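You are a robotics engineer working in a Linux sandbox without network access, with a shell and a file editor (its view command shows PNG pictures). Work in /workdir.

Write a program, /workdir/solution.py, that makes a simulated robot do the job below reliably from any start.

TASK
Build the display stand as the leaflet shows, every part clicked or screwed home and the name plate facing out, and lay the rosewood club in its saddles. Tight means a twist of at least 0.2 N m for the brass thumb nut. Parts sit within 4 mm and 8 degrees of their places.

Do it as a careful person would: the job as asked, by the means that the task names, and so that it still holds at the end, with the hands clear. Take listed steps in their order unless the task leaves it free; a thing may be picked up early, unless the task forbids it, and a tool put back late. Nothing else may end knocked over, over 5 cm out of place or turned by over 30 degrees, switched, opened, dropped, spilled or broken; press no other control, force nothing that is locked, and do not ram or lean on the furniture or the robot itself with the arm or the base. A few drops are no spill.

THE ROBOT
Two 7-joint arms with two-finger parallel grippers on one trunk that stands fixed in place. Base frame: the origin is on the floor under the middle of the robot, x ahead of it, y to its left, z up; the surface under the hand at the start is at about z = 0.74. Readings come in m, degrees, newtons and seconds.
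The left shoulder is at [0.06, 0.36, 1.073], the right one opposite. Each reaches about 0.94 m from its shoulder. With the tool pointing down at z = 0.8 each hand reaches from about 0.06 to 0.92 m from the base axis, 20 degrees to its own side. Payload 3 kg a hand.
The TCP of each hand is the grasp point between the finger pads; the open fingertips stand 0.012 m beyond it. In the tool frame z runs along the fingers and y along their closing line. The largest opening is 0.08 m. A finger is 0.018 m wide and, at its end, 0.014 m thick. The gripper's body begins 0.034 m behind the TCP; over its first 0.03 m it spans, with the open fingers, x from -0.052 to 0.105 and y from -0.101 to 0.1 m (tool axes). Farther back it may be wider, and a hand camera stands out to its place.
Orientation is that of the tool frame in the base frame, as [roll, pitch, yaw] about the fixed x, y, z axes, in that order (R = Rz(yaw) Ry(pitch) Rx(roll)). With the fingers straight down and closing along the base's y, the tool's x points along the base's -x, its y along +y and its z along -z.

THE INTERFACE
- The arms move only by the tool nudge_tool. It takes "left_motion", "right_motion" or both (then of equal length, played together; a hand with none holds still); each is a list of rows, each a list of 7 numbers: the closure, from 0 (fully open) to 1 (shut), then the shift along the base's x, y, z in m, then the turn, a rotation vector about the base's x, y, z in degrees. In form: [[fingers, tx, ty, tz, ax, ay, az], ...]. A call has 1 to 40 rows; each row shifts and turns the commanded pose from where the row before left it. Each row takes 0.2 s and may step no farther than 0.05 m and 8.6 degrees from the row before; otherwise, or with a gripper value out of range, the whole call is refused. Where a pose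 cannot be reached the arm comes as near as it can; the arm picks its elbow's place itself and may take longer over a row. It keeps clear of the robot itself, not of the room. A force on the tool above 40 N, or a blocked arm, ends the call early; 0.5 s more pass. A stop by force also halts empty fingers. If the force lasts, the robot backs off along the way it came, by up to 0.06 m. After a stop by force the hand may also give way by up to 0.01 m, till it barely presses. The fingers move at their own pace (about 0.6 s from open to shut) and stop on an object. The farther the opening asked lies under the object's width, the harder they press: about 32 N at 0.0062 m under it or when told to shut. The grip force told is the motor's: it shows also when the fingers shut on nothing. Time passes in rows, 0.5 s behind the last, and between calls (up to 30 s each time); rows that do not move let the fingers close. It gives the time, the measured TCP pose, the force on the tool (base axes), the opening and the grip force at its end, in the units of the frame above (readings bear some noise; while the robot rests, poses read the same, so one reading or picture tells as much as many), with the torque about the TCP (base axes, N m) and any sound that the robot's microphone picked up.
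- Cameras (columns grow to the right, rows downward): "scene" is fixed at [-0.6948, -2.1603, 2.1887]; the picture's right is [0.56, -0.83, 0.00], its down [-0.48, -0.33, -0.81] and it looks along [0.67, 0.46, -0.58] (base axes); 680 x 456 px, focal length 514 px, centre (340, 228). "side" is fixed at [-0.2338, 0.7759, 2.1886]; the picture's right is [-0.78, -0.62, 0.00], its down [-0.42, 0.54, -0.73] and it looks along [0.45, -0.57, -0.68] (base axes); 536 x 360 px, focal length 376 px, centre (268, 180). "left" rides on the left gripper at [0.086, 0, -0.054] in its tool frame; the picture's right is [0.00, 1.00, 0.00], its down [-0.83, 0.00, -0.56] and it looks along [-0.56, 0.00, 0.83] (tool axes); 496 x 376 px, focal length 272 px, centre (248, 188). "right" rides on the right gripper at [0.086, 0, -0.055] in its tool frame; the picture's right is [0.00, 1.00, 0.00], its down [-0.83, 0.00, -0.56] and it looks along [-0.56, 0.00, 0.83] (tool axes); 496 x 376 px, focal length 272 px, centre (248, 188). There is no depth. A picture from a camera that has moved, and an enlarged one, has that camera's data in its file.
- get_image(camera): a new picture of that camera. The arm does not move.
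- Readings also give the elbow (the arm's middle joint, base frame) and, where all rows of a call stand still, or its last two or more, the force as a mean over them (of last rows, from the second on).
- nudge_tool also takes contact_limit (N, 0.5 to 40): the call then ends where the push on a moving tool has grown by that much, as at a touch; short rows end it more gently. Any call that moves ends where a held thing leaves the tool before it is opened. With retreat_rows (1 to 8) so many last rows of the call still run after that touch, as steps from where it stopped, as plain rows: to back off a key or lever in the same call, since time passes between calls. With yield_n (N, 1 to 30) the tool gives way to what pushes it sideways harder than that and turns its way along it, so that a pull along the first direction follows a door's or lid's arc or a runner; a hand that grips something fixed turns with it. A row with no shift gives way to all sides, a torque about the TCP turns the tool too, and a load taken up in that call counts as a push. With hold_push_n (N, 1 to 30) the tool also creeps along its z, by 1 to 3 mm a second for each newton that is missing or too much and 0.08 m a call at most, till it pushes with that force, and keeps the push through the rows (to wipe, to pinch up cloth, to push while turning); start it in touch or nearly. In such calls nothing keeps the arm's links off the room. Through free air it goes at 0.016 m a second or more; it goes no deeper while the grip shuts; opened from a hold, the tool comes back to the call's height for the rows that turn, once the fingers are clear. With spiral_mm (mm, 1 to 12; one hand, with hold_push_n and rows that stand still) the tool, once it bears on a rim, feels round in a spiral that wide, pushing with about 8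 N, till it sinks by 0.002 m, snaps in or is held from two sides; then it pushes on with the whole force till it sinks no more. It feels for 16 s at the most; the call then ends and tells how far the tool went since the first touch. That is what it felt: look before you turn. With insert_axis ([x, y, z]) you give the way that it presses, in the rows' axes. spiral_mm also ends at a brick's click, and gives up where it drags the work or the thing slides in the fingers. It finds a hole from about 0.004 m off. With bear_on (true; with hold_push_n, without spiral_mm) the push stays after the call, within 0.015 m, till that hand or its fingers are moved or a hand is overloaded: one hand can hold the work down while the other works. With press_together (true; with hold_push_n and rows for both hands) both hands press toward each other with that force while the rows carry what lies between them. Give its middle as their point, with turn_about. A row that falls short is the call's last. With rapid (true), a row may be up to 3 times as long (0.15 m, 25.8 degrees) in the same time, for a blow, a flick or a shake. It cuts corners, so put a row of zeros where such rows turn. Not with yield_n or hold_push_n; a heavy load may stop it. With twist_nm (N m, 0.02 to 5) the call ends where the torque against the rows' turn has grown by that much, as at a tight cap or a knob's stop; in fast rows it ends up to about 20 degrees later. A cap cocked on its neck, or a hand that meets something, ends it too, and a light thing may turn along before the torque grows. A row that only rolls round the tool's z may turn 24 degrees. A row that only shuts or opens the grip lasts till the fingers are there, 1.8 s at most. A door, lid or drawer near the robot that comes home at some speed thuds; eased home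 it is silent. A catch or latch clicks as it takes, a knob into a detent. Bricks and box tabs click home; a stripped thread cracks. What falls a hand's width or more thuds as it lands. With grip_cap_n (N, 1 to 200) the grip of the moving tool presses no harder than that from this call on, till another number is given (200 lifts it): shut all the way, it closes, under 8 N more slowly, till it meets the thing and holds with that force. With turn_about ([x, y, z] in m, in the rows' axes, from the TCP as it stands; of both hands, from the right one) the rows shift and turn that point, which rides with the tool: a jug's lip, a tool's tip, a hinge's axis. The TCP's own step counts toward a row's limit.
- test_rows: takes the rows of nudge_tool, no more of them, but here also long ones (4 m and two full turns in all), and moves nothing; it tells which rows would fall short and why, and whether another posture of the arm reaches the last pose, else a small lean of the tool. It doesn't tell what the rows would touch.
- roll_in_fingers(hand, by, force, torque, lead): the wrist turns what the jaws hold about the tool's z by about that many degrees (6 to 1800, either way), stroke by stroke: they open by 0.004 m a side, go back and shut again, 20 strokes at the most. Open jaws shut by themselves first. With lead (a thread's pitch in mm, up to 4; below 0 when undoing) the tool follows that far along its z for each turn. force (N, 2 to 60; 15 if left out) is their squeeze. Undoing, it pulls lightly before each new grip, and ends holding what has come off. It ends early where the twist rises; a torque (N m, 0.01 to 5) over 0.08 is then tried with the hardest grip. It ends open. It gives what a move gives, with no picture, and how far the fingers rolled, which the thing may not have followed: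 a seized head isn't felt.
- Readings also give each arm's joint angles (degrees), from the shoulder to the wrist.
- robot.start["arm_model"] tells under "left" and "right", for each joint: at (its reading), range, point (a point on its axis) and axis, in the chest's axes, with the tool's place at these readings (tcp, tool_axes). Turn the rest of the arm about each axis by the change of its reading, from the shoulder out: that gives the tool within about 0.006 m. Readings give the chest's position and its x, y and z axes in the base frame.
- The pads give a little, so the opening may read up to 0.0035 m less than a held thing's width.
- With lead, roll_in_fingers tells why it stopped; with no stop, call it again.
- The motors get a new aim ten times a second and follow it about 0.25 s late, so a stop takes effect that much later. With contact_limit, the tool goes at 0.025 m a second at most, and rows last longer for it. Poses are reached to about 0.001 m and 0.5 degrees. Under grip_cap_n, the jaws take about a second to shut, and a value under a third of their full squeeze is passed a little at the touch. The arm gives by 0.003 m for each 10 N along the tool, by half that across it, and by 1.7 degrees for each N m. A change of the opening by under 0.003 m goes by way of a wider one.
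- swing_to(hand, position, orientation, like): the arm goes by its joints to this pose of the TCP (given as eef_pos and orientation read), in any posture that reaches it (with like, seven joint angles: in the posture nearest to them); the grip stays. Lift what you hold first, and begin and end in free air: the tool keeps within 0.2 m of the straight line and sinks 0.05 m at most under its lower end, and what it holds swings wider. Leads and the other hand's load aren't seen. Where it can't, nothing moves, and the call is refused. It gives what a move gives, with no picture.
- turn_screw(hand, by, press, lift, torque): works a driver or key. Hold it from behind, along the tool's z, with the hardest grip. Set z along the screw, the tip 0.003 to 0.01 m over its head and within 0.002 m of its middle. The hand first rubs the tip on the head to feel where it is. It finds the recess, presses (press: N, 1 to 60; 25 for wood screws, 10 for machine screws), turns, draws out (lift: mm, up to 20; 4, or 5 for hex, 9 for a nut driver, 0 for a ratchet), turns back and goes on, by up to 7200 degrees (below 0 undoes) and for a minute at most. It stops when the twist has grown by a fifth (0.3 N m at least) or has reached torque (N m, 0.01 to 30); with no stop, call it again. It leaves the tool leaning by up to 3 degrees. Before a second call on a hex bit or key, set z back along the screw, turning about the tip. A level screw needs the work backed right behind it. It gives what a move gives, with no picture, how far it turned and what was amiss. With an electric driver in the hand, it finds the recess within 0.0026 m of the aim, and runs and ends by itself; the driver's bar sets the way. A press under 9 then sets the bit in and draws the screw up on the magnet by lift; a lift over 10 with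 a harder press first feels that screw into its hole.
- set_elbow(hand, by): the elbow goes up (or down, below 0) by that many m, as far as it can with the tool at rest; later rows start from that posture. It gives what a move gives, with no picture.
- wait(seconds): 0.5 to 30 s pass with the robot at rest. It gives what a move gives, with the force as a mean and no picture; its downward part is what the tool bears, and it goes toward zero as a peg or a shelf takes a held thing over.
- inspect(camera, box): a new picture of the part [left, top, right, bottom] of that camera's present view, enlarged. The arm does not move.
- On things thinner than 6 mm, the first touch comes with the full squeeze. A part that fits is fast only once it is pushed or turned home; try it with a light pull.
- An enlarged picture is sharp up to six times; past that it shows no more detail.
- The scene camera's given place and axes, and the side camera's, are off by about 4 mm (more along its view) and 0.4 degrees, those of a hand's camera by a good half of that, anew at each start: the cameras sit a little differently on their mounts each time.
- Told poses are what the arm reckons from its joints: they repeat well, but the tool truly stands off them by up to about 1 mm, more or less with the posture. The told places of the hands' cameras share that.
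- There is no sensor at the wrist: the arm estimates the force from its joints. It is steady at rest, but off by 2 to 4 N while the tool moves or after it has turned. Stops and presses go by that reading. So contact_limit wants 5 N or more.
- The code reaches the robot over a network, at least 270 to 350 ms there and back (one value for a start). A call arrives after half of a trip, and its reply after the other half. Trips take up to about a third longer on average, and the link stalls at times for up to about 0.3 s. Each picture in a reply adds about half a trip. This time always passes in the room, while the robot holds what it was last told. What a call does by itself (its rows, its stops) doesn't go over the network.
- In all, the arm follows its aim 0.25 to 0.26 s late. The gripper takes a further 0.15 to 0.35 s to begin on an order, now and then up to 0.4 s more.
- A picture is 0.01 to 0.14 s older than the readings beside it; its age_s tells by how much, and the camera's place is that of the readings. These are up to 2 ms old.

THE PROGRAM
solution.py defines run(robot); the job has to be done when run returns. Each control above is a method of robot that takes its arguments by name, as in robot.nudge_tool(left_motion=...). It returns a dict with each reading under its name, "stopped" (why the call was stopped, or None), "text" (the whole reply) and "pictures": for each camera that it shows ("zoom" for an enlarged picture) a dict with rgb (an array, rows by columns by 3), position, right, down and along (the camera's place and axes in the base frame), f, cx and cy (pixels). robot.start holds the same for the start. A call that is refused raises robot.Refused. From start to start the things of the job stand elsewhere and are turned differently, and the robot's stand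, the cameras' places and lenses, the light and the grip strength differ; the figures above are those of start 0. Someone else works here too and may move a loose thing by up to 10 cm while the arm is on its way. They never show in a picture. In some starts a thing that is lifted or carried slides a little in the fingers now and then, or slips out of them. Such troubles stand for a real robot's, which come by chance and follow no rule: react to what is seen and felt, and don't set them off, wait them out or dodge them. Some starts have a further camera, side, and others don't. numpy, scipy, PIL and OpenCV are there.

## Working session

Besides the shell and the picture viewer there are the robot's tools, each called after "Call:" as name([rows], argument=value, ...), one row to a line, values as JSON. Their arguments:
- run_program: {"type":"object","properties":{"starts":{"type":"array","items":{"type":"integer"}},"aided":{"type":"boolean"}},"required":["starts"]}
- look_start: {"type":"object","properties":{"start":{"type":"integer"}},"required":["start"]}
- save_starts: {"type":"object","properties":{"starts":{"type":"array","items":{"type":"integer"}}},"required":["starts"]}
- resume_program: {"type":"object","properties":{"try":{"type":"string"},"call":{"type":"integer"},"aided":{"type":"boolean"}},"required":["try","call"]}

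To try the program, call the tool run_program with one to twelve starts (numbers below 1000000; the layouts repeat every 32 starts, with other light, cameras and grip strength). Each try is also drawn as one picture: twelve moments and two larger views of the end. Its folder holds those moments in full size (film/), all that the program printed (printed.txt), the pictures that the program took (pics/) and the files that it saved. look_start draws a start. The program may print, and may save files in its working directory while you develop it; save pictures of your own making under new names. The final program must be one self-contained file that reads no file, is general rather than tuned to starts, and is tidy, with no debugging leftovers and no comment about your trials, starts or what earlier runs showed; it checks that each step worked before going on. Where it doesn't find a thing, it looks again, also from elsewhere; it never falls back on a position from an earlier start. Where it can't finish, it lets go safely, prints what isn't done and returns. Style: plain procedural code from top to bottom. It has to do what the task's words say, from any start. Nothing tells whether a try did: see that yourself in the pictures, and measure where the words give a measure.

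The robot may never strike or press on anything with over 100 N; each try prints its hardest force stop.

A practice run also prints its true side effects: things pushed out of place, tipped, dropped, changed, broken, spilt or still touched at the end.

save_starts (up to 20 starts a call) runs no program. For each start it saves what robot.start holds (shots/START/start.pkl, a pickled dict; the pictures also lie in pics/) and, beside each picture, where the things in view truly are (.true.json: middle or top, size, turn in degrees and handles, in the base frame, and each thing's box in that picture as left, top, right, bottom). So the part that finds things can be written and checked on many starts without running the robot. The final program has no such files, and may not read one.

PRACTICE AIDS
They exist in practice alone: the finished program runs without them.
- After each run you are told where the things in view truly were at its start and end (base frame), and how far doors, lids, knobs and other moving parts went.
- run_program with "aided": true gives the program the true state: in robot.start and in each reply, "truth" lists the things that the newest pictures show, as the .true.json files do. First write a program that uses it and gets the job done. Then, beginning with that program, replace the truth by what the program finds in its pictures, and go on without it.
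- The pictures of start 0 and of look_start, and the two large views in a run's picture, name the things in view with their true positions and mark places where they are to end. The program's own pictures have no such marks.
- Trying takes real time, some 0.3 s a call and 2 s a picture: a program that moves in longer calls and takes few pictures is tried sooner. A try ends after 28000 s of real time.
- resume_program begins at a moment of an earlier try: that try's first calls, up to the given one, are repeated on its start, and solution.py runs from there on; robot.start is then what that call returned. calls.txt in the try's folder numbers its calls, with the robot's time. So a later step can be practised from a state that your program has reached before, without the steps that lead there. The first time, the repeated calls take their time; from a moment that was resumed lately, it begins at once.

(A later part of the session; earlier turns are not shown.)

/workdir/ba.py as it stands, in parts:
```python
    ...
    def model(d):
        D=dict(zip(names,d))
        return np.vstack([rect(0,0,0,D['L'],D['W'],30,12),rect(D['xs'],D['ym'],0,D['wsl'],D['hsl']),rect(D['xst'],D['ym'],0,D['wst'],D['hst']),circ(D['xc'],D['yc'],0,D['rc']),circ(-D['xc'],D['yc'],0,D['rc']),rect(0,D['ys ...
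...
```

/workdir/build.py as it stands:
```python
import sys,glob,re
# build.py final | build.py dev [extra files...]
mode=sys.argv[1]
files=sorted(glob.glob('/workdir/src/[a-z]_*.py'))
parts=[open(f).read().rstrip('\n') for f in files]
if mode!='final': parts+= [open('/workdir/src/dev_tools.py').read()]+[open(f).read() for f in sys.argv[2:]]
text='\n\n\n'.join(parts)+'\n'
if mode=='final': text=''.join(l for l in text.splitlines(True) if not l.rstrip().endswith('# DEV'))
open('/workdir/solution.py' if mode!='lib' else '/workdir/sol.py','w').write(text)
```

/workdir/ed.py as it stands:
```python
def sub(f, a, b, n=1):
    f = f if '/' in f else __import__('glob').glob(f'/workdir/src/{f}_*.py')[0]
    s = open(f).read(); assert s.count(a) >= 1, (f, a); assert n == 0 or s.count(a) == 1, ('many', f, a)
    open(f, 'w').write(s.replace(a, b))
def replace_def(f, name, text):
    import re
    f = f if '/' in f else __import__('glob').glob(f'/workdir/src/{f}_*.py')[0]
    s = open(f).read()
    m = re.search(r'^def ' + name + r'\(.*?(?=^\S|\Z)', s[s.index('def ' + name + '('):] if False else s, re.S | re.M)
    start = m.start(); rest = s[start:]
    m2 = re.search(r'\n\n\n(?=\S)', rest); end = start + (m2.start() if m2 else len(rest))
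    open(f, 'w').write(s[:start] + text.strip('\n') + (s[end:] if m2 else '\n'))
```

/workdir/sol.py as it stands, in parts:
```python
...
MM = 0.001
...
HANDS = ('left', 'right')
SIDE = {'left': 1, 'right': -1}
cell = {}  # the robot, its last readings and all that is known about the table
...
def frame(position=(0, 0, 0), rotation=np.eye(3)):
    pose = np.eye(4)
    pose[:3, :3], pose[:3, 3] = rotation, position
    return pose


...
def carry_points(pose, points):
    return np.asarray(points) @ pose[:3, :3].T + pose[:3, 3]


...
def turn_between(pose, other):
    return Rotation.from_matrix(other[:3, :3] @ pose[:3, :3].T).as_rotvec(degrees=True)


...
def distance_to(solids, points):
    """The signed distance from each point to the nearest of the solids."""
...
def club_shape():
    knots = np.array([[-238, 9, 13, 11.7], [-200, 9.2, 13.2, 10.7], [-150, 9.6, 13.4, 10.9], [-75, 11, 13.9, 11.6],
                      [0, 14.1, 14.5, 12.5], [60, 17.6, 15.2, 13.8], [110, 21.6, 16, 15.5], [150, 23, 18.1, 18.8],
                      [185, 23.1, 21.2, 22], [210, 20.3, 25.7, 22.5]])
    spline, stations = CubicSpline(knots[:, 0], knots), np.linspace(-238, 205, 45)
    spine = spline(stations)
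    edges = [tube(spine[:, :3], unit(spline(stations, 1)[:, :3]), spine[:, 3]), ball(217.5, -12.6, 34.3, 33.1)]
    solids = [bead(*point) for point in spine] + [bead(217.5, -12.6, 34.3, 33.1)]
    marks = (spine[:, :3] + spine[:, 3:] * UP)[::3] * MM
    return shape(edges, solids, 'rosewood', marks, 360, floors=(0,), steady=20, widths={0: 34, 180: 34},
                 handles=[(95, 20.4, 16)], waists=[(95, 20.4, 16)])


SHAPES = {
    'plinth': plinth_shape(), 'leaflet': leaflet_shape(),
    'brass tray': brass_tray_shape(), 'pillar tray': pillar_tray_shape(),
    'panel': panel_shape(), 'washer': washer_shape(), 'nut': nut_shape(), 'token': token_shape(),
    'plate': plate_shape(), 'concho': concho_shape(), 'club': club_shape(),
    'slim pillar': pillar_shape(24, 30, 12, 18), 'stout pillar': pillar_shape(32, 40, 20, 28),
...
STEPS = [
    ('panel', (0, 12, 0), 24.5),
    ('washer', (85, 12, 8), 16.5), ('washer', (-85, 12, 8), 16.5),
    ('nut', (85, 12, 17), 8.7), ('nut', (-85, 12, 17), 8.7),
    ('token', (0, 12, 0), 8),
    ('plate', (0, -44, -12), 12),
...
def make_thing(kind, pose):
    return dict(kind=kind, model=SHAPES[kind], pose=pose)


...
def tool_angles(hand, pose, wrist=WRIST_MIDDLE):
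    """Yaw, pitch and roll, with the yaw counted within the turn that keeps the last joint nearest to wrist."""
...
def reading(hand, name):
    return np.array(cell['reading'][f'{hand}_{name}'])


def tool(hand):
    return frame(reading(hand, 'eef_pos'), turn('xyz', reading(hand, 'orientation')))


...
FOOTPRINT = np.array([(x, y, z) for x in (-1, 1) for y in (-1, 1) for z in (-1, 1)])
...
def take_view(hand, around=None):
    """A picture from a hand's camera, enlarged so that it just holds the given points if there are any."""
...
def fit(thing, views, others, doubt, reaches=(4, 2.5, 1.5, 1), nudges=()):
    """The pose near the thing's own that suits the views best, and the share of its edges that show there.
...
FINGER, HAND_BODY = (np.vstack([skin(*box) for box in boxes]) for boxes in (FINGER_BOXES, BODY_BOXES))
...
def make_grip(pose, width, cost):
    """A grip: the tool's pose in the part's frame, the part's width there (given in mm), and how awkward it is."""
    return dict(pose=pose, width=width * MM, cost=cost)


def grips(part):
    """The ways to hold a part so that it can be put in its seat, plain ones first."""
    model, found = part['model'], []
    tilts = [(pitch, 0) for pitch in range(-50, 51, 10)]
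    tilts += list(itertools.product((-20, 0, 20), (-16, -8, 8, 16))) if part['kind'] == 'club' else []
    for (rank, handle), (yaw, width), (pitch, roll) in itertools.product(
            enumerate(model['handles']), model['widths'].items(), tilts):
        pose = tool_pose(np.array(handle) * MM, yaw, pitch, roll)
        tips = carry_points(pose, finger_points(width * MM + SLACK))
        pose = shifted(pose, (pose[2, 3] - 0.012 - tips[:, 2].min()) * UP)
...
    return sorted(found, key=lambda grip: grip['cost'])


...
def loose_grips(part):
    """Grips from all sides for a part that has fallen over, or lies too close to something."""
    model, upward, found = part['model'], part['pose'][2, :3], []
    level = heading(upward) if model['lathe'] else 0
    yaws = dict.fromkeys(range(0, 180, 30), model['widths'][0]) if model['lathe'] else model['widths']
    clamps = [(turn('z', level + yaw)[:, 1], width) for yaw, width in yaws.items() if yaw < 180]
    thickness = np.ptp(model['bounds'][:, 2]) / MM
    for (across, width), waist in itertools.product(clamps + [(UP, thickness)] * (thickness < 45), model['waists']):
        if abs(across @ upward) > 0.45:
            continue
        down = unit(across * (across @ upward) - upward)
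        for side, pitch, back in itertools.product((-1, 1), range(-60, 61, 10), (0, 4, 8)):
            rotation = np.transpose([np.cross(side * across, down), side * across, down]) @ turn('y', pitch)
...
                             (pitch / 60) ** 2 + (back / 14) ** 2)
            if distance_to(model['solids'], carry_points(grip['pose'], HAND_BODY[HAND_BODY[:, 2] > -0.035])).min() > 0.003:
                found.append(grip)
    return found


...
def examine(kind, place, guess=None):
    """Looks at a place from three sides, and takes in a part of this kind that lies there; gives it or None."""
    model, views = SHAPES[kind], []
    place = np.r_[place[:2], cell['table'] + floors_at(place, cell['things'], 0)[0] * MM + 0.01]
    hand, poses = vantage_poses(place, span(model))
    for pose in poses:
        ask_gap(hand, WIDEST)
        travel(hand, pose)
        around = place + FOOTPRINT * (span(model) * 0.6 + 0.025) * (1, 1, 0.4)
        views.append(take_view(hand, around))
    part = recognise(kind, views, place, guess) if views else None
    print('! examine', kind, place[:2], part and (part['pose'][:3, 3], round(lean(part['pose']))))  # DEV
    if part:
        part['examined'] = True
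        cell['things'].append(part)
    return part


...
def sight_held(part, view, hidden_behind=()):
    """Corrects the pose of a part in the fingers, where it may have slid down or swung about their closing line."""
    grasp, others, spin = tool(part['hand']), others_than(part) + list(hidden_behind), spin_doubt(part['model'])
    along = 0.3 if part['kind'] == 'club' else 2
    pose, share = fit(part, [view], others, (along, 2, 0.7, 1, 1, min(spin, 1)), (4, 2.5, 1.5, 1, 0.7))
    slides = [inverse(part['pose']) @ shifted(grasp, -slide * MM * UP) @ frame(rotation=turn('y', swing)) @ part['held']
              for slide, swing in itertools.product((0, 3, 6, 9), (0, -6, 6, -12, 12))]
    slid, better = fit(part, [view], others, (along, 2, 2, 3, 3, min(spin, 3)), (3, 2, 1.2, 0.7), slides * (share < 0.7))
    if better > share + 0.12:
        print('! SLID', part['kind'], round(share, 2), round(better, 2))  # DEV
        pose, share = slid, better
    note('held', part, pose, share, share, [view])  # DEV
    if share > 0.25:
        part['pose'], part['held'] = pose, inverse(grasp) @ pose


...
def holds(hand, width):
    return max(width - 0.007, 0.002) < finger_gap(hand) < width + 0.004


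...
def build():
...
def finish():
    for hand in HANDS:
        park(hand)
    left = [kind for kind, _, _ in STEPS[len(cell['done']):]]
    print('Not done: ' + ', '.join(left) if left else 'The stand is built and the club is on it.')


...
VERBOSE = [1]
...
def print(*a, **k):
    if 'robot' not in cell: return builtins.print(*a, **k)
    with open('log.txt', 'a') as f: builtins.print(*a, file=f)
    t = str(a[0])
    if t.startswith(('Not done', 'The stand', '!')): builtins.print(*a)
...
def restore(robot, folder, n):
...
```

View /workdir/m.png

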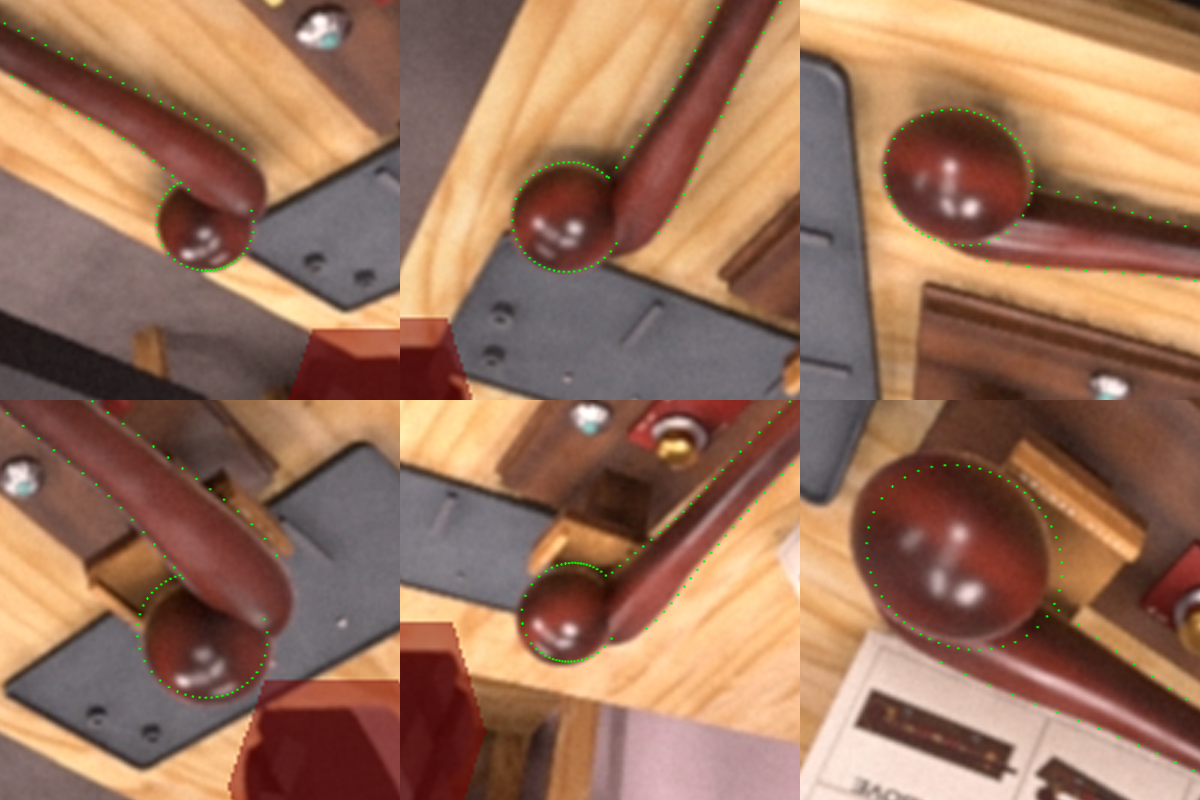

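```bash
cd /workdir && python - <<'EOF'
from ed import *
sub('b', """widths={0: 34, 180: 34},
                 handles=[(95, 20.4, 16)], waists=[(95, 20.4, 16)])""", """widths={0: 33, 180: 33},
                 handles=[(85, 19.6, 16)], waists=[(85, 19.6, 16)])""")
sub('g', """        views.append(take_view(hand, around))
    part =""", """        views.append(take_view(hand, around))
        if kind == 'club' and guess is not None:
            views += [take_view(hand, carry_points(guess, end[:3]) + 0.05 * FOOTPRINT) for end in model['solids'][[0, -1]]]
    part =""")
sub('g', """    along = 0.3 if part['kind'] == 'club' else 2
    pose, share = fit(part, [view], others, (along, 2, 0.7, 1, 1, min(spin, 1)), (4, 2.5, 1.5, 1, 0.7))
""", """    if part['kind'] == 'club':  # so near the camera that it fills the picture
        return
    pose, share = fit(part, [view], others, (2, 2, 0.7, 1, 1, min(spin, 1)), (4, 2.5, 1.5, 1, 0.7))
""")
sub('g', "(along, 2, 2, 3, 3, min(spin, 3))", "(2, 2, 2, 3, 3, min(spin, 3))")
sub('g', "    if better > share + 0.12:", "    if better > max(share + 0.12, 0.4):")
sub('f', """        found.append(make_grip(pose, width, (pitch / 42) ** 2 + (roll / 25) ** 2 + 0.06 * rank))
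    return sorted(found, key=lambda grip: grip['cost'])
""", """        found.append(make_grip(pose, width, (pitch / 42) ** 2 + (roll / 25) ** 2 + 0.06 * rank))
    return sorted((grip for grip in found if clears_palm(model, grip)), key=lambda grip: grip['cost'])
""")
sub('f', '''def grips(part):''', '''def clears_palm(model, grip):
    return distance_to(model['solids'], carry_points(grip['pose'], HAND_BODY[HAND_BODY[:, 2] > -0.05])).min() > 0.003


def grips(part):''')
sub('f', """            grip = make_grip(frame((waist - back * rotation[:, 2]) * MM, rotation), width,
                             (pitch / 60) ** 2 + (back / 14) ** 2)
            if distance_to(model['solids'], carry_points(grip['pose'], HAND_BODY[HAND_BODY[:, 2] > -0.035])).min() > 0.003:
                found.append(grip)
    return found
""", """            pose = frame((waist - back * rotation[:, 2]) * MM, rotation)
            found.append(make_grip(pose, width, (pitch / 60) ** 2 + (back / 14) ** 2))
    return [grip for grip in found if clears_palm(model, grip)]
""")
EOF
python build.py lib && python - <<'EOF'
from sol import *
for k in SHAPES:
    if 'widths' in SHAPES[k]:
        g=grips(make_thing(k,frame())); print(k,len(g))
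cell.update(shoulder={h:np.array((0.06,0.36*SIDE[h],1.073)) for h in HANDS})
print([(tool_angles('left',x['pose']).round().tolist()) for x in g[:0]])
g=grips(make_thing('club',frame())); print([(tool_angles('left',x['pose']).round().tolist()) for x in g[:12]])
EOF
python build.py dev; python lint.py | grep -v "unused local"
```

```text
panel 18
washer 11
nut 11
token 198
plate 96
concho 11
club 17
slim pillar 44
stout pillar 44
small saddle 44
large saddle 14
[]
[[0.0, -0.0, 0.0], [0.0, -10.0, 0.0], [0.0, 10.0, 0.0], [-180.0, -10.0, 0.0], [0.0, -0.0, -8.0], [0.0, -0.0, 8.0], [-180.0, -0.0, 8.0], [-180.0, -20.0, 0.0], [-180.0, -20.0, -8.0], [-180.0, -20.0, 8.0], [0.0, -0.0, -16.0], [0.0, -0.0, 16.0]]
unused globals ['draw', 'montage', 'restore', 'shot', 'time', 'truth_things']
REDEFINED run
long lines [612, 824, 968, 1021, 1122, 1155, 1417, 1454, 1470, 1717, 1856, 1857, 1881, 1892, 1894, 1912, 1913, 1914, 1916, 1925, 1937, 1942, 1945, 1951, 1958, 1961, 1962]
```

Call:
run_program(starts=[77,85,86,103], aided=true)

```text
start 77: the program ran to its end; ended at 1753 s after 755 calls; force stops 8, the hardest at 51 N; side effects: prize club on the floor; picture: runs/024_start77/film.png
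truly, at the start (base frame, m): walnut plinth middle [0.813, 0.146, 0.764], turned -91.0 degrees; red leather panel middle [0.786, -0.178, 0.755], turned 0.0 degrees; wooden token middle [0.875, 0.637, 0.751], turned -156.0 degrees; silver washer middle [0.688, -0.384, 0.744], turned -53.0 degrees; name plate middle [0.643, 0.502, 0.764], turned -90.0 degrees; silver washer middle [0.763, -0.342, 0.744], turned 70.0 degrees; rosewood club middle [0.658, 0.14, 0.774], turned -90.0 degrees; slim pillar middle [0.694, 0.479, 0.781], turned 95.0 degrees; brass thumb nut middle [0.579, -0.127, 0.748], turned 69.0 degrees; brass thumb nut middle [0.618, -0.19, 0.752], turned -48.0 degrees; silver concho middle [0.571, 0.004, 0.753], turned 33.0 degrees; stout pillar middle [0.934, 0.218, 0.777], turned -16.0 degrees; small saddle middle [0.639, 0.629, 0.752], turned -87.0 degrees; silver concho middle [0.562, -0.241, 0.753], turned -176.0 degrees; large saddle middle [0.773, 0.47, 0.756], turned -90.0 degrees; brass tray middle [0.761, -0.22, 0.747], turned -90.0 degrees
truly, at the end (base frame, m): walnut plinth middle [0.63, 0.261, 0.763], turned -165.0 degrees; red leather panel middle [0.634, 0.249, 0.767], turned -165.0 degrees; wooden token middle [0.87, 0.715, 0.751], turned -146.0 degrees; silver washer middle [0.552, 0.227, 0.775], turned -45.0 degrees; name plate middle [0.653, 0.589, 0.764], turned -84.0 degrees; rosewood club middle [0.262, -0.122, 0.034], turned 75.0 degrees; slim pillar middle [0.706, 0.572, 0.781], turned 101.0 degrees; brass thumb nut middle [0.551, 0.227, 0.788], turned -145.0 degrees; brass thumb nut middle [0.618, -0.19, 0.752], turned -48.0 degrees; stout pillar middle [0.934, 0.218, 0.777], turned -16.0 degrees; small saddle middle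 [0.636, 0.689, 0.752], turned -84.0 degrees; silver concho middle [0.562, -0.241, 0.753], turned -176.0 degrees; large saddle middle [0.785, 0.571, 0.756], turned -84.0 degrees
! SLIPPED nut 286 [0.8263 0.0647 0.7989] 0.0
! examine nut [0.8252 0.0642] (array([0.8047, 0.0621, 0.7815]), 1)
! SLID nut 0.52 0.92
! SLID nut 0.51 0.9
! SLID nut 0.52 0.85
! SLID nut 0.24 0.43
! SLID nut 0.43 0.85
! SLID nut 0.27 0.4
! examine nut [0.8069 0.0602] (array([0.8132, 0.0562, 0.7821]), 1)
! SLID nut 0.3 0.88
! SLIPPED nut 498 [0.6011 0.243  0.7903] 0.0
! examine nut [0.6005 0.2446] None
! examine nut [0.59  0.316] None
! examine nut [0.856 0.708] None
! examine nut [0.746 0.544] None
! examine nut [0.816 0.53 ] None
! examine nut [0.658 0.678] None
! examine nut [0.594 0.224] (array([0.6112, 0.2171, 0.782 ]), 1)
! SLID nut 0.64 0.88
! SLID nut 0.4 0.87
! SLID nut 0.66 0.87
! SLID nut 0.64 0.87
! SLID nut 0.57 0.83
Not done: nut, nut, token, plate, concho, concho, slim pillar, stout pillar, small saddle, large saddle, club

start 85: the program crashed; ended at 214 s after 88 calls; force stops 0; side effects: none; picture: runs/024_start85/film.png
truly, at the start (base frame, m): walnut plinth middle [0.764, 0.127, 0.764], turned -91.0 degrees; red leather panel middle [0.733, -0.18, 0.755], turned 0.0 degrees; wooden token middle [0.776, 0.606, 0.751], turned 74.0 degrees; silver washer middle [0.589, -0.357, 0.744], turned 136.0 degrees; name plate middle [0.593, 0.502, 0.764], turned -90.0 degrees; silver washer middle [0.794, -0.261, 0.748], turned -139.0 degrees; rosewood club middle [0.579, 0.151, 0.774], turned -92.0 degrees; slim pillar middle [0.928, 0.567, 0.777], turned 22.0 degrees; brass thumb nut middle [0.915, -0.336, 0.748], turned -11.0 degrees; brass thumb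 nut middle [0.528, -0.208, 0.748], turned -9.0 degrees; silver concho middle [0.645, -0.257, 0.757], turned -87.0 degrees; stout pillar middle [0.823, 0.467, 0.782], turned -90.0 degrees; small saddle middle [0.733, 0.552, 0.756], turned -90.0 degrees; silver concho middle [0.872, -0.112, 0.753], turned -50.0 degrees; large saddle middle [0.723, 0.47, 0.756], turned -90.0 degrees; brass tray middle [0.708, -0.222, 0.747], turned -90.0 degrees
truly, at the end (base frame, m): walnut plinth middle [0.764, 0.127, 0.764], turned -91.0 degrees; red leather panel middle [0.567, 0.21, 0.757], turned 88.0 degrees; wooden token middle [0.776, 0.606, 0.751], turned 74.0 degrees; silver washer middle [0.589, -0.357, 0.744], turned 136.0 degrees; name plate middle [0.593, 0.502, 0.764], turned -90.0 degrees; silver washer middle [0.794, -0.261, 0.748], turned -139.0 degrees; rosewood club middle [0.579, 0.151, 0.774], turned -92.0 degrees; slim pillar middle [0.928, 0.567, 0.777], turned 22.0 degrees; brass thumb nut middle [0.915, -0.336, 0.748], turned -11.0 degrees; brass thumb nut middle [0.528, -0.208, 0.748], turned -9.0 degrees; silver concho middle [0.645, -0.257, 0.757], turned -87.0 degrees; stout pillar middle [0.823, 0.467, 0.782], turned -90.0 degrees; small saddle middle [0.733, 0.552, 0.756], turned -90.0 degrees; silver concho middle [0.872, -0.112, 0.753], turned -50.0 degrees; large saddle middle [0.723, 0.47, 0.756], turned -90.0 degrees; pillar tray middle [0.708, 0.502, 0.748], turned -90.0 degrees
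! SLIPPED panel 82 [0.6251 0.1915 0.8063] 0.0
! examine panel [0.6249 0.1917] (array([0.5697, 0.211 , 0.7535]), 32)
Traceback (most recent call last):
  File "solution.py", line 1907, in run
    real_run(Spy(robot))
    ~~~~~~~~^^^^^^^^^^^^
  File "solution.py", line 1859, in run
    build()
    ~~~~~^^
  File "solution.py", line 1866, in build
    if not mount(kind, np.array(foot) * MM, depth * MM):
           ~~~~~^^^^^^^^^^^^^^^^^^^^^^^^^^^^^^^^^^^^^^^
  File "solution.py", line 1832, in mount
    plan = workable_plan(kind, cell['stand']['pose'] @ frame(foot))
  File "solution.py", line 1578, in workable_plan
    plan = next(filter(None, plans), None)
  File "solution.py", line 1245, in righting_plan
    found = stances(part, part['pose'], loose_grips(part), 360)
                                        ~~~~~~~~~~~^^^^^^
  File "solution.py", line 1195, in loose_grips
    for (across, width), waist in itertools.product(clamps + [(UP, thickness)] * (thickness < 45), model['waists']):
                                                             ~~~~~~~~~~~~~~~~~~^~~~~~~~~~~~~~~~~~
TypeError: can't multiply sequence by non-int of type 'numpy.bool'

start 86: the program ran to its end; ended at 1576 s after 637 calls; force stops 0; side effects: none; picture: runs/024_start86/film.png
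truly, at the start (base frame, m): walnut plinth middle [0.696, 0.14, 0.764], turned -89.0 degrees; red leather panel middle [0.683, -0.18, 0.755], turned 0.0 degrees; wooden token middle [0.548, 0.624, 0.751], turned -143.0 degrees; silver washer middle [0.793, -0.372, 0.744], turned 71.0 degrees; name plate middle [0.543, 0.502, 0.764], turned -90.0 degrees; silver washer middle [0.706, -0.253, 0.748], turned -22.0 degrees; rosewood club middle [0.558, 0.14, 0.774], turned -90.0 degrees; slim pillar middle [0.592, 0.477, 0.781], turned 69.0 degrees; brass thumb nut middle [0.563, -0.274, 0.752], turned -1.0 degrees; brass thumb nut middle [0.851, -0.252, 0.748], turned 61.0 degrees; silver concho middle [0.476, 0.01, 0.753], turned 130.0 degrees; stout pillar middle [0.695, 0.667, 0.777], turned -130.0 degrees; small saddle middle [0.91, 0.574, 0.752], turned 94.0 degrees; silver concho middle [0.465, -0.102, 0.753], turned -4.0 degrees; large saddle middle [0.673, 0.47, 0.756], turned -90.0 degrees; brass tray middle [0.658, -0.222, 0.747], turned -90.0 degrees
truly, at the end (base frame, m): walnut plinth middle [0.696, 0.14, 0.764], turned -89.0 degrees; red leather panel middle [0.709, 0.14, 0.768], turned 91.0 degrees; wooden token middle [0.709, 0.14, 0.775], turned -88.0 degrees; silver washer middle [0.71, 0.055, 0.776], turned 11.0 degrees; name plate middle [0.653, 0.14, 0.772], turned -89.0 degrees; silver washer middle [0.707, 0.225, 0.776], turned -52.0 degrees; rosewood club middle [0.705, 0.163, 0.866], turned -89.0 degrees; slim pillar middle [0.706, 0.315, 0.79], turned 91.0 degrees; brass thumb nut middle [0.71, 0.055, 0.789], turned 9.0 degrees; silver concho middle [0.656, 0.03, 0.768], turned 86.0 degrees; stout pillar middle [0.711, -0.035, 0.79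], turned 91.0 degrees; small saddle middle [0.706, 0.315, 0.832], turned -89.0 degrees; large saddle middle [0.711, -0.035, 0.832], turned -89.0 degrees; pillar tray middle [0.658, 0.502, 0.748], turned -90.0 degrees
! SLID panel 0.67 0.89
! examine washer [0.5009 0.0832] None
! examine washer [0.5185 0.0203] (array([0.5186, 0.0205, 0.7397]), 0)
! SLID nut 0.67 0.85
! examine plate [0.5428 0.5019] (array([0.5431, 0.502 , 0.7437]), 0)
! examine club [0.5576 0.1405] (array([0.5576, 0.1414, 0.7404]), 1)
! examine club [0.7043 0.1638] (array([0.7044, 0.1643, 0.8328]), 1)
The stand is built and the club is on it.

start 103: the program ran to its end; ended at 1835 s after 735 calls; force stops 0; side effects: stand token on the floor; prize club on the floor; picture: runs/024_start103/film.png
truly, at the start (base frame, m): walnut plinth middle [0.784, -0.02, 0.764], turned -84.0 degrees; red leather panel middle [0.733, -0.33, 0.755], turned 0.0 degrees; wooden token middle [0.517, 0.207, 0.751], turned 163.0 degrees; silver washer middle [0.912, -0.316, 0.744], turned 112.0 degrees; name plate middle [0.593, 0.352, 0.764], turned -90.0 degrees; silver washer middle [0.668, -0.401, 0.748], turned -154.0 degrees; rosewood club middle [0.608, -0.01, 0.774], turned -90.0 degrees; slim pillar middle [0.626, 0.333, 0.781], turned -85.0 degrees; brass thumb nut middle [0.64, -0.533, 0.748], turned -123.0 degrees; brass thumb nut middle [0.766, -0.532, 0.748], turned 45.0 degrees; silver concho middle [0.573, -0.319, 0.757], turned 150.0 degrees; stout pillar middle [0.729, 0.515, 0.777], turned -82.0 degrees; small saddle middle [0.733, 0.402, 0.756], turned -90.0 degrees; silver concho middle [0.575, -0.498, 0.753], turned -86.0 degrees; large saddle middle [0.723, 0.32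, 0.756], turned -90.0 degrees; brass tray middle [0.708, -0.372, 0.747], turned -90.0 degrees
truly, at the end (base frame, m): walnut plinth middle [0.605, -0.168, 0.764], turned -44.0 degrees; red leather panel middle [0.613, -0.159, 0.768], turned 136.0 degrees; name plate middle [0.593, 0.352, 0.764], turned -90.0 degrees; silver washer middle [0.674, -0.217, 0.776], turned -109.0 degrees; rosewood club middle [0.517, -0.405, 0.079], turned -165.0 degrees; slim pillar middle [0.626, 0.333, 0.781], turned -85.0 degrees; brass thumb nut middle [0.551, -0.101, 0.789], turned 178.0 degrees; brass thumb nut middle [0.674, -0.218, 0.789], turned 175.0 degrees; silver concho middle [0.564, -0.399, 0.757], turned 141.0 degrees; stout pillar middle [0.729, 0.515, 0.777], turned -82.0 degrees; small saddle middle [0.733, 0.402, 0.756], turned -90.0 degrees; silver concho middle [0.567, -0.557, 0.752], turned -48.0 degrees; large saddle middle [0.723, 0.32, 0.756], turned -90.0 degrees; brass tray middle [0.688, -0.473, 0.747], turned -99.0 degrees
! SLID panel 0.37 0.88
! SLID nut 0.73 0.88
! SLIPPED nut 413 [0.79   0.0621 0.7938] 0.0
! examine nut [0.7891 0.064 ] (array([0.7881, 0.0874, 0.7817]), 1)
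! SLIPPED nut 432 [ 0.5579 -0.1273  0.7931] 0.017
! examine nut [ 0.5581 -0.1256] None
! examine nut [ 0.792 -0.4  ] None
! examine nut [ 0.836 -0.402] None
! examine nut [ 0.748 -0.392] None
! examine nut [ 0.726 -0.574] None
! examine nut [ 0.782 -0.58 ] None
! examine nut [ 0.516 -0.528] None
! examine nut [ 0.602 -0.368] None
! examine nut [ 0.704 -0.386] None
! examine nut [1.0707 0.6019] None
! examine nut [ 0.5899 -0.5723] None
! examine nut [ 0.5105 -0.6224] None
! examine nut [1.1275 0.6022] None
! examine nut [ 0.79 -0.4 ] None
! examine nut [ 0.834 -0.402] None
! examine nut [ 0.746 -0.392] None
! examine nut [ 0.724 -0.572] None
! examine nut [ 0.784 -0.58 ] None
! examine nut [ 0.516 -0.528] None
! examine nut [ 0.522 -0.46 ] None
! examine nut [ 0.602 -0.368] None
! examine nut [1.0763 0.6038] None
! examine nut [1.1357 0.6038] None
! examine nut [ 0.5892 -0.5722] None
! examine nut [ 0.51   -0.6222] None
Not done: nut, token, plate, concho, concho, slim pillar, stout pillar, small saddle, large saddle, club
```

```bash
cd /workdir && grep -v "snapshot" runs/024_start77/log.txt | awk '/STEP nut/{p=1} p' | cut -c1-230 | grep -v "again\|recognise" | head -90
```

```text
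STEP nut (85, 12, 17) 400.6
  plan left seat 3.45 [ 0.5793 -0.1267  0.7401] [-15.  20.   0.] [0.824  0.0606 0.7812] [-46.  20.  -0.] 0
      look nut v55 share 0.86 rating 0.86 moved [-0.  -0.6 -0. ] [-0. -0. -0.]
      look nut v56 share 0.72 rating 0.72 moved [-0.3 -0.1  0.2] [-0. -0. -0.]
    carry 35 heights [97, 97, 97, 97, 77, 58, 55, 65, 78]
      held nut v57 share 0.73 rating 0.73 moved [-0.3  0.2  0.1] [-0.   0.2  0. ]
      stand plinth v57 share 0.68 rating 0.68 moved [-0.8 -0.3  0.3] [-0.1  0.2  0. ]
      held nut v59 share 0.63 rating 0.63 moved [-0.7  0.1  0.3] [-0.  -0.3 -0. ]
      stand plinth v59 share 0.64 rating 0.64 moved [ 0.4 -0.1 -0.2] [-0.1 -0.  -0.1]
    #189 444.2 nudge l contac=6 [824.   60.1 803.9] F [-0.3  0.3  0.3] gap 26.5 | stopped in row 4 (left hand): TOUCH
    strokes 20 70 7.4
    #283 702.9 nudge l  [824.6  56.  800.2] F [ 0.1 -0.7  0.4] gap 0.0 | stopped in row 11 (left hand): the held thing left the tool
! SLIPPED nut 286 [0.8263 0.0647 0.7989] 0.0
        truth walnut plinth [0.799, 0.148, 0.764] yaw -94.0 tilt 0
        truth red leather panel [0.811, 0.148, 0.768] yaw -94.0 tilt 0
        truth silver washer [0.805, 0.063, 0.776] yaw 26.0 tilt 0
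        truth silver washer [0.817, 0.233, 0.776] yaw 96.0 tilt 0
        truth brass thumb nut [0.804, 0.063, 0.789] yaw -109.0 tilt 0
! examine nut [0.8252 0.0642] (array([0.8047, 0.0621, 0.7815]), 1)
  plan left seat 3.45 [0.8047 0.0621 0.7815] [-45.  21.   1.] [0.8235 0.0609 0.7809] [-46.  20.  -0.] 0
      look nut v63 share 0.89 rating 0.89 moved [-0.2  0.2  0. ] [-0.2 -0.1 -0. ]
      look nut v64 share 0.74 rating 0.74 moved [-0.1 -0.1  0.2] [-0.2 -0.1 -0. ]
    carry 3 heights [77]
        truth walnut plinth [0.813, 0.145, 0.777] yaw -91.0 tilt 4
        truth red leather panel [0.826, 0.146, 0.781] yaw -91.0 tilt 4
        truth silver washer [0.824, 0.061, 0.795] yaw 29.0 tilt 4
        truth silver washer [0.827, 0.231, 0.784] yaw 100.0 tilt 4
! SLID nut 0.52 0.92
      held nut v65 share 0.92 rating 0.92 moved [-0.9 -0.1 -0.9] [-2.4 -5.  -0.1]
      stand plinth v65 share 0.12 rating 0.12 moved [-1.5  3.   0.6] [ 0.2  0.1 -2.1]
    carry 25 heights [80, 78, 56, 61, 61, 60, 37]
    #305 750.7 nudge l  [605.5  75.4 794.9] F [ 9.1  3.8 22.7] gap 26.5 | heard: thud, thud, thud, thud
    carry 19 heights [55, 37, 37, 37, 37]
    #307 753.4 nudge l  [602.5  80.  794.8] F [-1.  -0.4 -5.8] gap 26.5 | stopped in row 3 (left hand): the force on the tool passed its limit at 51 N (the readings are from after the stop)
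    carry 23 heights [55, 60, 61, 61, 55, 78]
        truth walnut plinth [0.801, 0.145, 0.778] yaw -94.0 tilt 4
        truth red leather panel [0.814, 0.145, 0.783] yaw -94.0 tilt 4
        truth silver washer [0.807, 0.06, 0.796] yaw 26.0 tilt 4
        truth silver washer [0.819, 0.229, 0.786] yaw 96.0 tilt 4
        truth rosewood club [0.262, -0.122, 0.034] yaw 75.0 tilt 0
! SLID nut 0.51 0.9
      held nut v66 share 0.90 rating 0.90 moved [ 2.2 -0.3  1.6] [-2.1 -4.3 -0. ]
    #312 765.2 nudge l contac=6 [805.6  61.  798.4] F [-0.4 -0.9 -7.7] gap 26.7 | stopped in row 7 (left hand): TOUCH
        truth walnut plinth [0.802, 0.147, 0.764] yaw -94.0 tilt 0
        truth silver washer [0.808, 0.062, 0.776] yaw 26.0 tilt 0
        truth silver washer [0.82, 0.231, 0.776] yaw 96.0 tilt 0
        truth brass thumb nut [0.807, 0.061, 0.789] yaw -110.0 tilt 0
  plan left seat 3.12 [0.8055 0.062  0.7815] [-31.  10.  -0.] [0.8077 0.0613 0.7811] [-19.  10.  -0.] 0
      look nut v85 share 0.88 rating 0.88 moved [ 1.7 -0.2  0.1] [ 0. -0. -0.]
      look nut v86 share 0.78 rating 0.78 moved [-0.3  0.3  0. ] [ 0. -0.  0.]
    carry 3 heights [77]
        truth red leather panel [0.815, 0.146, 0.78] yaw -94.0 tilt 3
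        truth silver washer [0.81, 0.061, 0.793] yaw 26.0 tilt 3
! SLID nut 0.52 0.85
      held nut v87 share 0.85 rating 0.85 moved [ 1.2 -0.1 -3.2] [-2.3 -3.5 -0.1]
      stand plinth v87 share 0.14 rating 0.14 moved [-0.1  3.1 -0.1] [ 0.   0.2 -1.2]
    carry 27 heights [81, 80, 57, 63, 63, 63, 44]
    carry 19 heights [53, 39, 38, 38, 38]
    #367 879.7 nudge l  [600.8  81.6 793.4] F [-0.4  2.9 -4.6] gap 26.0 | stopped in row 4 (left hand): the force on the tool passed its limit at 41 N (the readings are from after the stop)
    carry 25 heights [53, 63, 63, 63, 57, 80, 80]
        truth walnut plinth [0.801, 0.146, 0.783] yaw -92.0 tilt 7
        truth red leather panel [0.813, 0.146, 0.788] yaw -92.0 tilt 7
        truth silver washer [0.81, 0.062, 0.801] yaw 29.0 tilt 7
        truth silver washer [0.815, 0.231, 0.791] yaw 98.0 tilt 7
! SLID nut 0.24 0.43
      held nut v88 share 0.43 rating 0.43 moved [-4.2  0.2  0.3] [-0.4 11.5  0.5]
        truth walnut plinth [0.8, 0.144, 0.764] yaw -92.0 tilt 0
        truth red leather panel [0.813, 0.144, 0.768] yaw -92.0 tilt 0
        truth silver washer [0.81, 0.059, 0.776] yaw 28.0 tilt 0
        truth silver washer [0.815, 0.229, 0.776] yaw 98.0 tilt 0
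        truth brass thumb nut [0.81, 0.059, 0.789] yaw -108.0 tilt 0
  plan left seat 3.19 [0.806  0.0608 0.7815] [-30.  10.   0.] [0.8103 0.0583 0.7811] [-17.  10.  -0.] 0
      look nut v107 share 0.88 rating 0.88 moved [ 4.4 -0.9  0.1] [-0. -0. -0.]
      look nut v108 share 0.77 rating 0.77 moved [-0.2  0.2  0. ] [-0. -0. -0.]
    carry 5 heights [77, 77]
        truth walnut plinth [0.801, 0.142, 0.776] yaw -91.0 tilt 3
        truth red leather panel [0.814, 0.143, 0.78] yaw -91.0 tilt 3
        truth silver washer [0.815, 0.228, 0.784] yaw 99.0 tilt 3
! SLID nut 0.43 0.85
      held nut v109 share 0.85 rating 0.85 moved [ 1.1 -0.1 -3.5] [-3.1 -3.2 -0.1]
      stand plinth v109 share 0.17 rating 0.17 moved [-2.1  3.1  0.2] [ 0.1  0.  -1.6]
    carry 29 heights [81, 81, 65, 63, 63, 63, 62, 39]
    carry 19 heights [54, 39, 39, 39, 39]
    #427 1011.5 nudge l  [600.6  82.2 793. ] F [ 3.4  5.5 -5. ] gap 26.0 | stopped in row 4 (left hand): the force on the tool passed its limit at 44 N (the readings are from after the stop)
    carry 25 heights [53, 63, 63, 63, 57, 80, 81]
        truth walnut plinth [0.8, 0.141, 0.783] yaw -89.0 tilt 8
        truth red leather panel [0.812, 0.142, 0.789] yaw -89.0 tilt 8
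        truth silver washer [0.812, 0.058, 0.802] yaw 31.0 tilt 8
        truth silver washer [0.81, 0.227, 0.792] yaw 100.0 tilt 8
! SLID nut 0.27 0.4
```

```bash
cd /workdir && grep -v "snapshot" runs/024_start103/log.txt | awk '/STEP nut/{p=1} p' | cut -c1-230 | grep -v "again" | head -50
```

```text
STEP nut (85, 12, 17) 299.1
  plan right seat 0.99 [ 0.767  -0.5325  0.7402] [30. -0. -0.] [ 0.8054 -0.1033  0.781 ] [-84.   0.  -0.] 0
      look nut v49 share 0.91 rating 0.91 moved [-0.5  0.   0.1] [-0. -0. -0.]
      look nut v50 share 0.87 rating 0.87 moved [0.2 0.  0.1] [ 0. -0. -0.]
    carry 57 heights [33, 33, 39, 45, 45, 45, 38, 38, 39, 51, 51, 51, 51, 75, 75]
      held nut v51 share 0.90 rating 0.90 moved [-0.2  0.5 -0. ] [ 0.3 -0.4  0. ]
      stand plinth v51 share 0.70 rating 0.70 moved [-0.3 -0.2 -0.3] [ 0.1 -0.1 -0.2]
      held nut v53 share 0.88 rating 0.88 moved [-0.4 -0.   0.6] [-0.1 -0.6 -0. ]
      stand plinth v53 share 0.70 rating 0.70 moved [-0.2  0.  -0.2] [-0. -0. -0.]
    #153 338.3 nudge r contac=6 [ 804.7 -103.   801.7] F [-0.8  1.3  0.7] gap 25.7 | stopped in row 4 (right hand): TOUCH
    strokes 0 80 7.9
    last twist [ 0.45 -0.13  0.5 ] 40.2
      screwed nut v54 share 0.76 rating 0.76 moved [-0.1 -0.4  0.4] [ 0. -0.  0.]
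      stand plinth v55 share 0.72 rating 0.72 moved [-0.4  0.2  0.5] [-0.1  0.2 -0.9]
      seated nut v56 share 0.95 rating 0.95 moved [ 0.2 -0.3  1.1] [ 0.8 -0.1  0. ]
STEP nut (-85, 12, 17) 703.2
  plan right table 1.1 [ 0.6399 -0.5328  0.7402] [30. -0. -0.] [ 0.553  -0.118   0.7402] [75. -0.  0.] 0
      look nut v57 share 0.88 rating 0.88 moved [ 0.2 -0.4  0. ] [-0.  0. -0.]
      look nut v58 share 0.82 rating 0.82 moved [-0.4  0.4  0.1] [ 0. -0. -0.]
    carry 57 heights [34, 40, 42, 46, 39, 39, 46, 52, 52, 52, 52, 69, 69, 67, 50]
      held nut v59 share 0.77 rating 0.77 moved [-0.5  0.2  0.5] [-0.  -0.9 -0. ]
    #309 739.4 nudge r contac=6 [ 552.9 -117.2  754.6] F [-1.8 -1.1 -0.5] gap 26.2 | stopped in row 7 (right hand): TOUCH
  plan left seat 0.7 [ 0.5529 -0.1175  0.7402] [-90.  -0.   0.] [0.789  0.0666 0.7809] [-85.   0.  -0.] 0
        truth brass thumb nut [0.553, -0.117, 0.748] yaw -78.0 tilt 0
      look nut v60 share 0.90 rating 0.90 moved [ 0.3  0.5 -0. ] [ 0. -0. -0.]
      look nut v61 share 0.85 rating 0.85 moved [ 0.1 -0.4 -0. ] [ 0.  0. -0.]
    carry 27 heights [36, 59, 58, 57, 52, 64, 76]
! SLID nut 0.73 0.88
      held nut v62 share 0.88 rating 0.88 moved [-0.4  0.2  1.2] [-0.  -2.4 -0. ]
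      stand plinth v62 share 0.71 rating 0.71 moved [ 0.3  0.2 -0.5] [ 0.1 -0.3  0.4]
      held nut v64 share 0.89 rating 0.89 moved [-0.2  0.  -0. ] [ 0.   0.5 -0. ]
      stand plinth v64 share 0.64 rating 0.64 moved [-0.3  0.  -0. ] [0.  0.  0.2]
    #328 778.3 nudge l contac=6 [788.9  65.  802.2] F [ 1.4 -0.1  1.3] gap 25.7 | stopped in row 4 (left hand): TOUCH
    strokes 100 20 8.9
! SLIPPED nut 413 [0.79   0.0621 0.7938] 0.0
        truth walnut plinth [0.783, 0.002, 0.764] yaw -85.0 tilt 0
        truth red leather panel [0.796, 0.003, 0.768] yaw 95.0 tilt 0
        truth silver washer [0.788, 0.088, 0.776] yaw 116.0 tilt 0
        truth silver washer [0.802, -0.081, 0.776] yaw -151.0 tilt 0
        truth brass thumb nut [0.788, 0.088, 0.789] yaw 137.0 tilt 0
        truth brass thumb nut [0.802, -0.082, 0.789] yaw 133.0 tilt 0
      recognise nut v67 share 0.86 rating 138.42 moved [-0.  0.  0.] [-0.  0.  0.]
! examine nut [0.7891 0.064 ] (array([0.7881, 0.0874, 0.7817]), 1)
  plan left seat 0.61 [0.7881 0.0874 0.7817] [-75.   0.   1.] [0.7882 0.0667 0.7801] [-84.   0.  -0.] 0
      look nut v68 share 0.93 rating 0.93 moved [-0.   0.4 -0. ] [-0.  0. -0.]
      look nut v69 share 0.89 rating 0.89 moved [-0.4  0.5 -0. ] [-0.  0. -0.]
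    carry 5 heights [74, 74]
        truth walnut plinth [0.783, -0.017, 0.776] yaw -86.0 tilt 3
        truth red leather panel [0.796, -0.017, 0.78] yaw 94.0 tilt 3
        truth silver washer [0.788, 0.068, 0.793] yaw 116.0 tilt 3
```

```bash
cd /workdir && sed -n '326,334p;400,414p' runs/024_start103/calls.txt | cut -c1-260; ls runs/024_start103 | grep -v "pkl"; ls runs/024_start103/pics | head -5; ls runs/024_start103/s*.pkl runs/024_start77/s*.pkl | tr '\n' ' '
```

```text
326 774.5 s inspect
327 776.5 s nudge_tool
328 778.3 s nudge_tool
329 780.2 s nudge_tool
330 784.8 s nudge_tool
331 786.6 s nudge_tool
332 791.5 s nudge_tool
333 793.1 s nudge_tool
334 797.7 s nudge_tool
400 1018.1 s nudge_tool
401 1019.8 s nudge_tool
402 1024.4 s nudge_tool
403 1025.8 s nudge_tool
404 1030.7 s nudge_tool
405 1032.3 s nudge_tool
406 1036.9 s nudge_tool
407 1038.3 s nudge_tool
408 1043.2 s nudge_tool
409 1044.8 s nudge_tool
410 1049.9 s nudge_tool
411 1051.9 s nudge_tool
412 1056.8 s nudge_tool
413 1059.2 s nudge_tool
414 1062.1 s nudge_tool
calls.txt
film
film.png
log.txt
pics
printed.txt
solution.py
000_left.json
000_left.png
000_right.json
000_right.png
000_scene.json
runs/024_start103/s053.pkl runs/024_start103/s071.pkl runs/024_start103/s093.pkl runs/024_start103/s115.pkl runs/024_start103/s136.pkl runs/024_start103/s295.pkl runs/024_start103/s311.pkl runs/024_start103/s419.pkl runs/024_start103/s606.pkl runs/024_start77/s053.pkl runs/024_start77/s070.pkl runs/024_start77/s094.pkl runs/024_start77/s112.pkl runs/024_start77/s134.pkl runs/024_start77/s151.pkl runs/024_start77/s173.pkl runs/024_start77/s292.pkl runs/024_start77/s351.pkl runs/024_start77/s411.pkl runs/024_start77/s471.pkl runs/024_start77/s483.pkl runs/024_start77/s616.pkl runs/024_start77/s677.pkl runs/024_start77/s737.pkl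 
```

```bash
cd /workdir && cat > mkres.py <<'EOF'
import sys,subprocess
# mkres.py RUN N [steps] [verbose] [extra code file]
run,n=sys.argv[1],int(sys.argv[2]); steps=int(sys.argv[3]) if len(sys.argv)>3 else 99; verb=int(sys.argv[4]) if len(sys.argv)>4 else 1
extra=open(sys.argv[5]).read() if len(sys.argv)>5 else ''
open('x_resume.py','w').write(f'''
def prepare(): pass
{extra}
def run(robot):
    VERBOSE[0] = {verb}
    restore(robot, '{run}', {n})
    del STEPS[len(cell['done']) + {steps}:]
    prepare()
    build(); finish()
''')
subprocess.run(['python','build.py','dev','x_resume.py'])
EOF
cat > x_watch.py <<'EOF'
real_move = move
def move(hand, *goals, **k):
    ok = real_move(hand, *goals, **k)
    if len(goals) > 6 and 'pace' not in k:
        print('      err', ((tool(hand) - goals[-1])[:3, 3] * 1e3).round(1), turn_between(goals[-1], tool(hand)).round(1), 'T', reading(hand, 'wrist_torque'), 'q', reading(hand, 'joint angles'))
        T = cell['robot'].get_image(camera=hand)['truth']
        print('      ', [(t['name'][:6], t['centre'], t['yaw']) for t in T if t['name'] in ('walnut plinth', 'brass thumb nut')])
    return ok
def in_hand(plan):
    assert holds(plan['hand'], plan['grip']['width']) or 'held' not in plan['part']
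    return 'held' in plan['part']
EOF
python mkres.py 024_start103 311 1 1 x_watch.py
```

```text
(no output)
```

Call:
resume_program(try="024_start103", call=311, aided=true)

```text
start 103: the program ran to its end; ended at 1099 s after 148 calls; force stops 0; side effects: none; picture: runs/025_start103/film.png
truly, at the start (base frame, m): walnut plinth middle [0.784, -0.02, 0.764], turned -84.0 degrees; red leather panel middle [0.733, -0.33, 0.755], turned 0.0 degrees; wooden token middle [0.517, 0.207, 0.751], turned 163.0 degrees; silver washer middle [0.912, -0.316, 0.744], turned 112.0 degrees; name plate middle [0.593, 0.352, 0.764], turned -90.0 degrees; silver washer middle [0.668, -0.401, 0.748], turned -154.0 degrees; rosewood club middle [0.608, -0.01, 0.774], turned -90.0 degrees; slim pillar middle [0.626, 0.333, 0.781], turned -85.0 degrees; brass thumb nut middle [0.64, -0.533, 0.748], turned -123.0 degrees; brass thumb nut middle [0.766, -0.532, 0.748], turned 45.0 degrees; silver concho middle [0.573, -0.319, 0.757], turned 150.0 degrees; stout pillar middle [0.729, 0.515, 0.777], turned -82.0 degrees; small saddle middle [0.733, 0.402, 0.756], turned -90.0 degrees; silver concho middle [0.575, -0.498, 0.753], turned -86.0 degrees; large saddle middle [0.723, 0.32, 0.756], turned -90.0 degrees; brass tray middle [0.708, -0.372, 0.747], turned -90.0 degrees
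truly, at the end (base frame, m): walnut plinth middle [0.783, -0.019, 0.764], turned -85.0 degrees; red leather panel middle [0.796, -0.018, 0.768], turned 95.0 degrees; wooden token middle [0.517, 0.207, 0.751], turned 163.0 degrees; silver washer middle [0.788, 0.068, 0.776], turned 116.0 degrees; name plate middle [0.593, 0.352, 0.764], turned -90.0 degrees; silver washer middle [0.802, -0.102, 0.776], turned -151.0 degrees; rosewood club middle [0.608, -0.01, 0.774], turned -90.0 degrees; slim pillar middle [0.626, 0.333, 0.781], turned -85.0 degrees; brass thumb nut middle [0.788, 0.067, 0.789], turned 132.0 degrees; brass thumb nut middle [0.802, -0.102, 0.789], turned 133.0 degrees; silver concho middle [0.573, -0.319, 0.757], turned 150.0 degrees; stout pillar middle [0.729, 0.515, 0.777], turned -82.0 degrees; small saddle middle [0.733, 0.402, 0.756], turned -90.0 degrees; silver concho middle [0.575, -0.498, 0.753], turned -86.0 degrees; large saddle middle [0.723, 0.32, 0.756], turned -90.0 degrees
! SLID nut 0.74 0.88
The stand is built and the club is on it.
```

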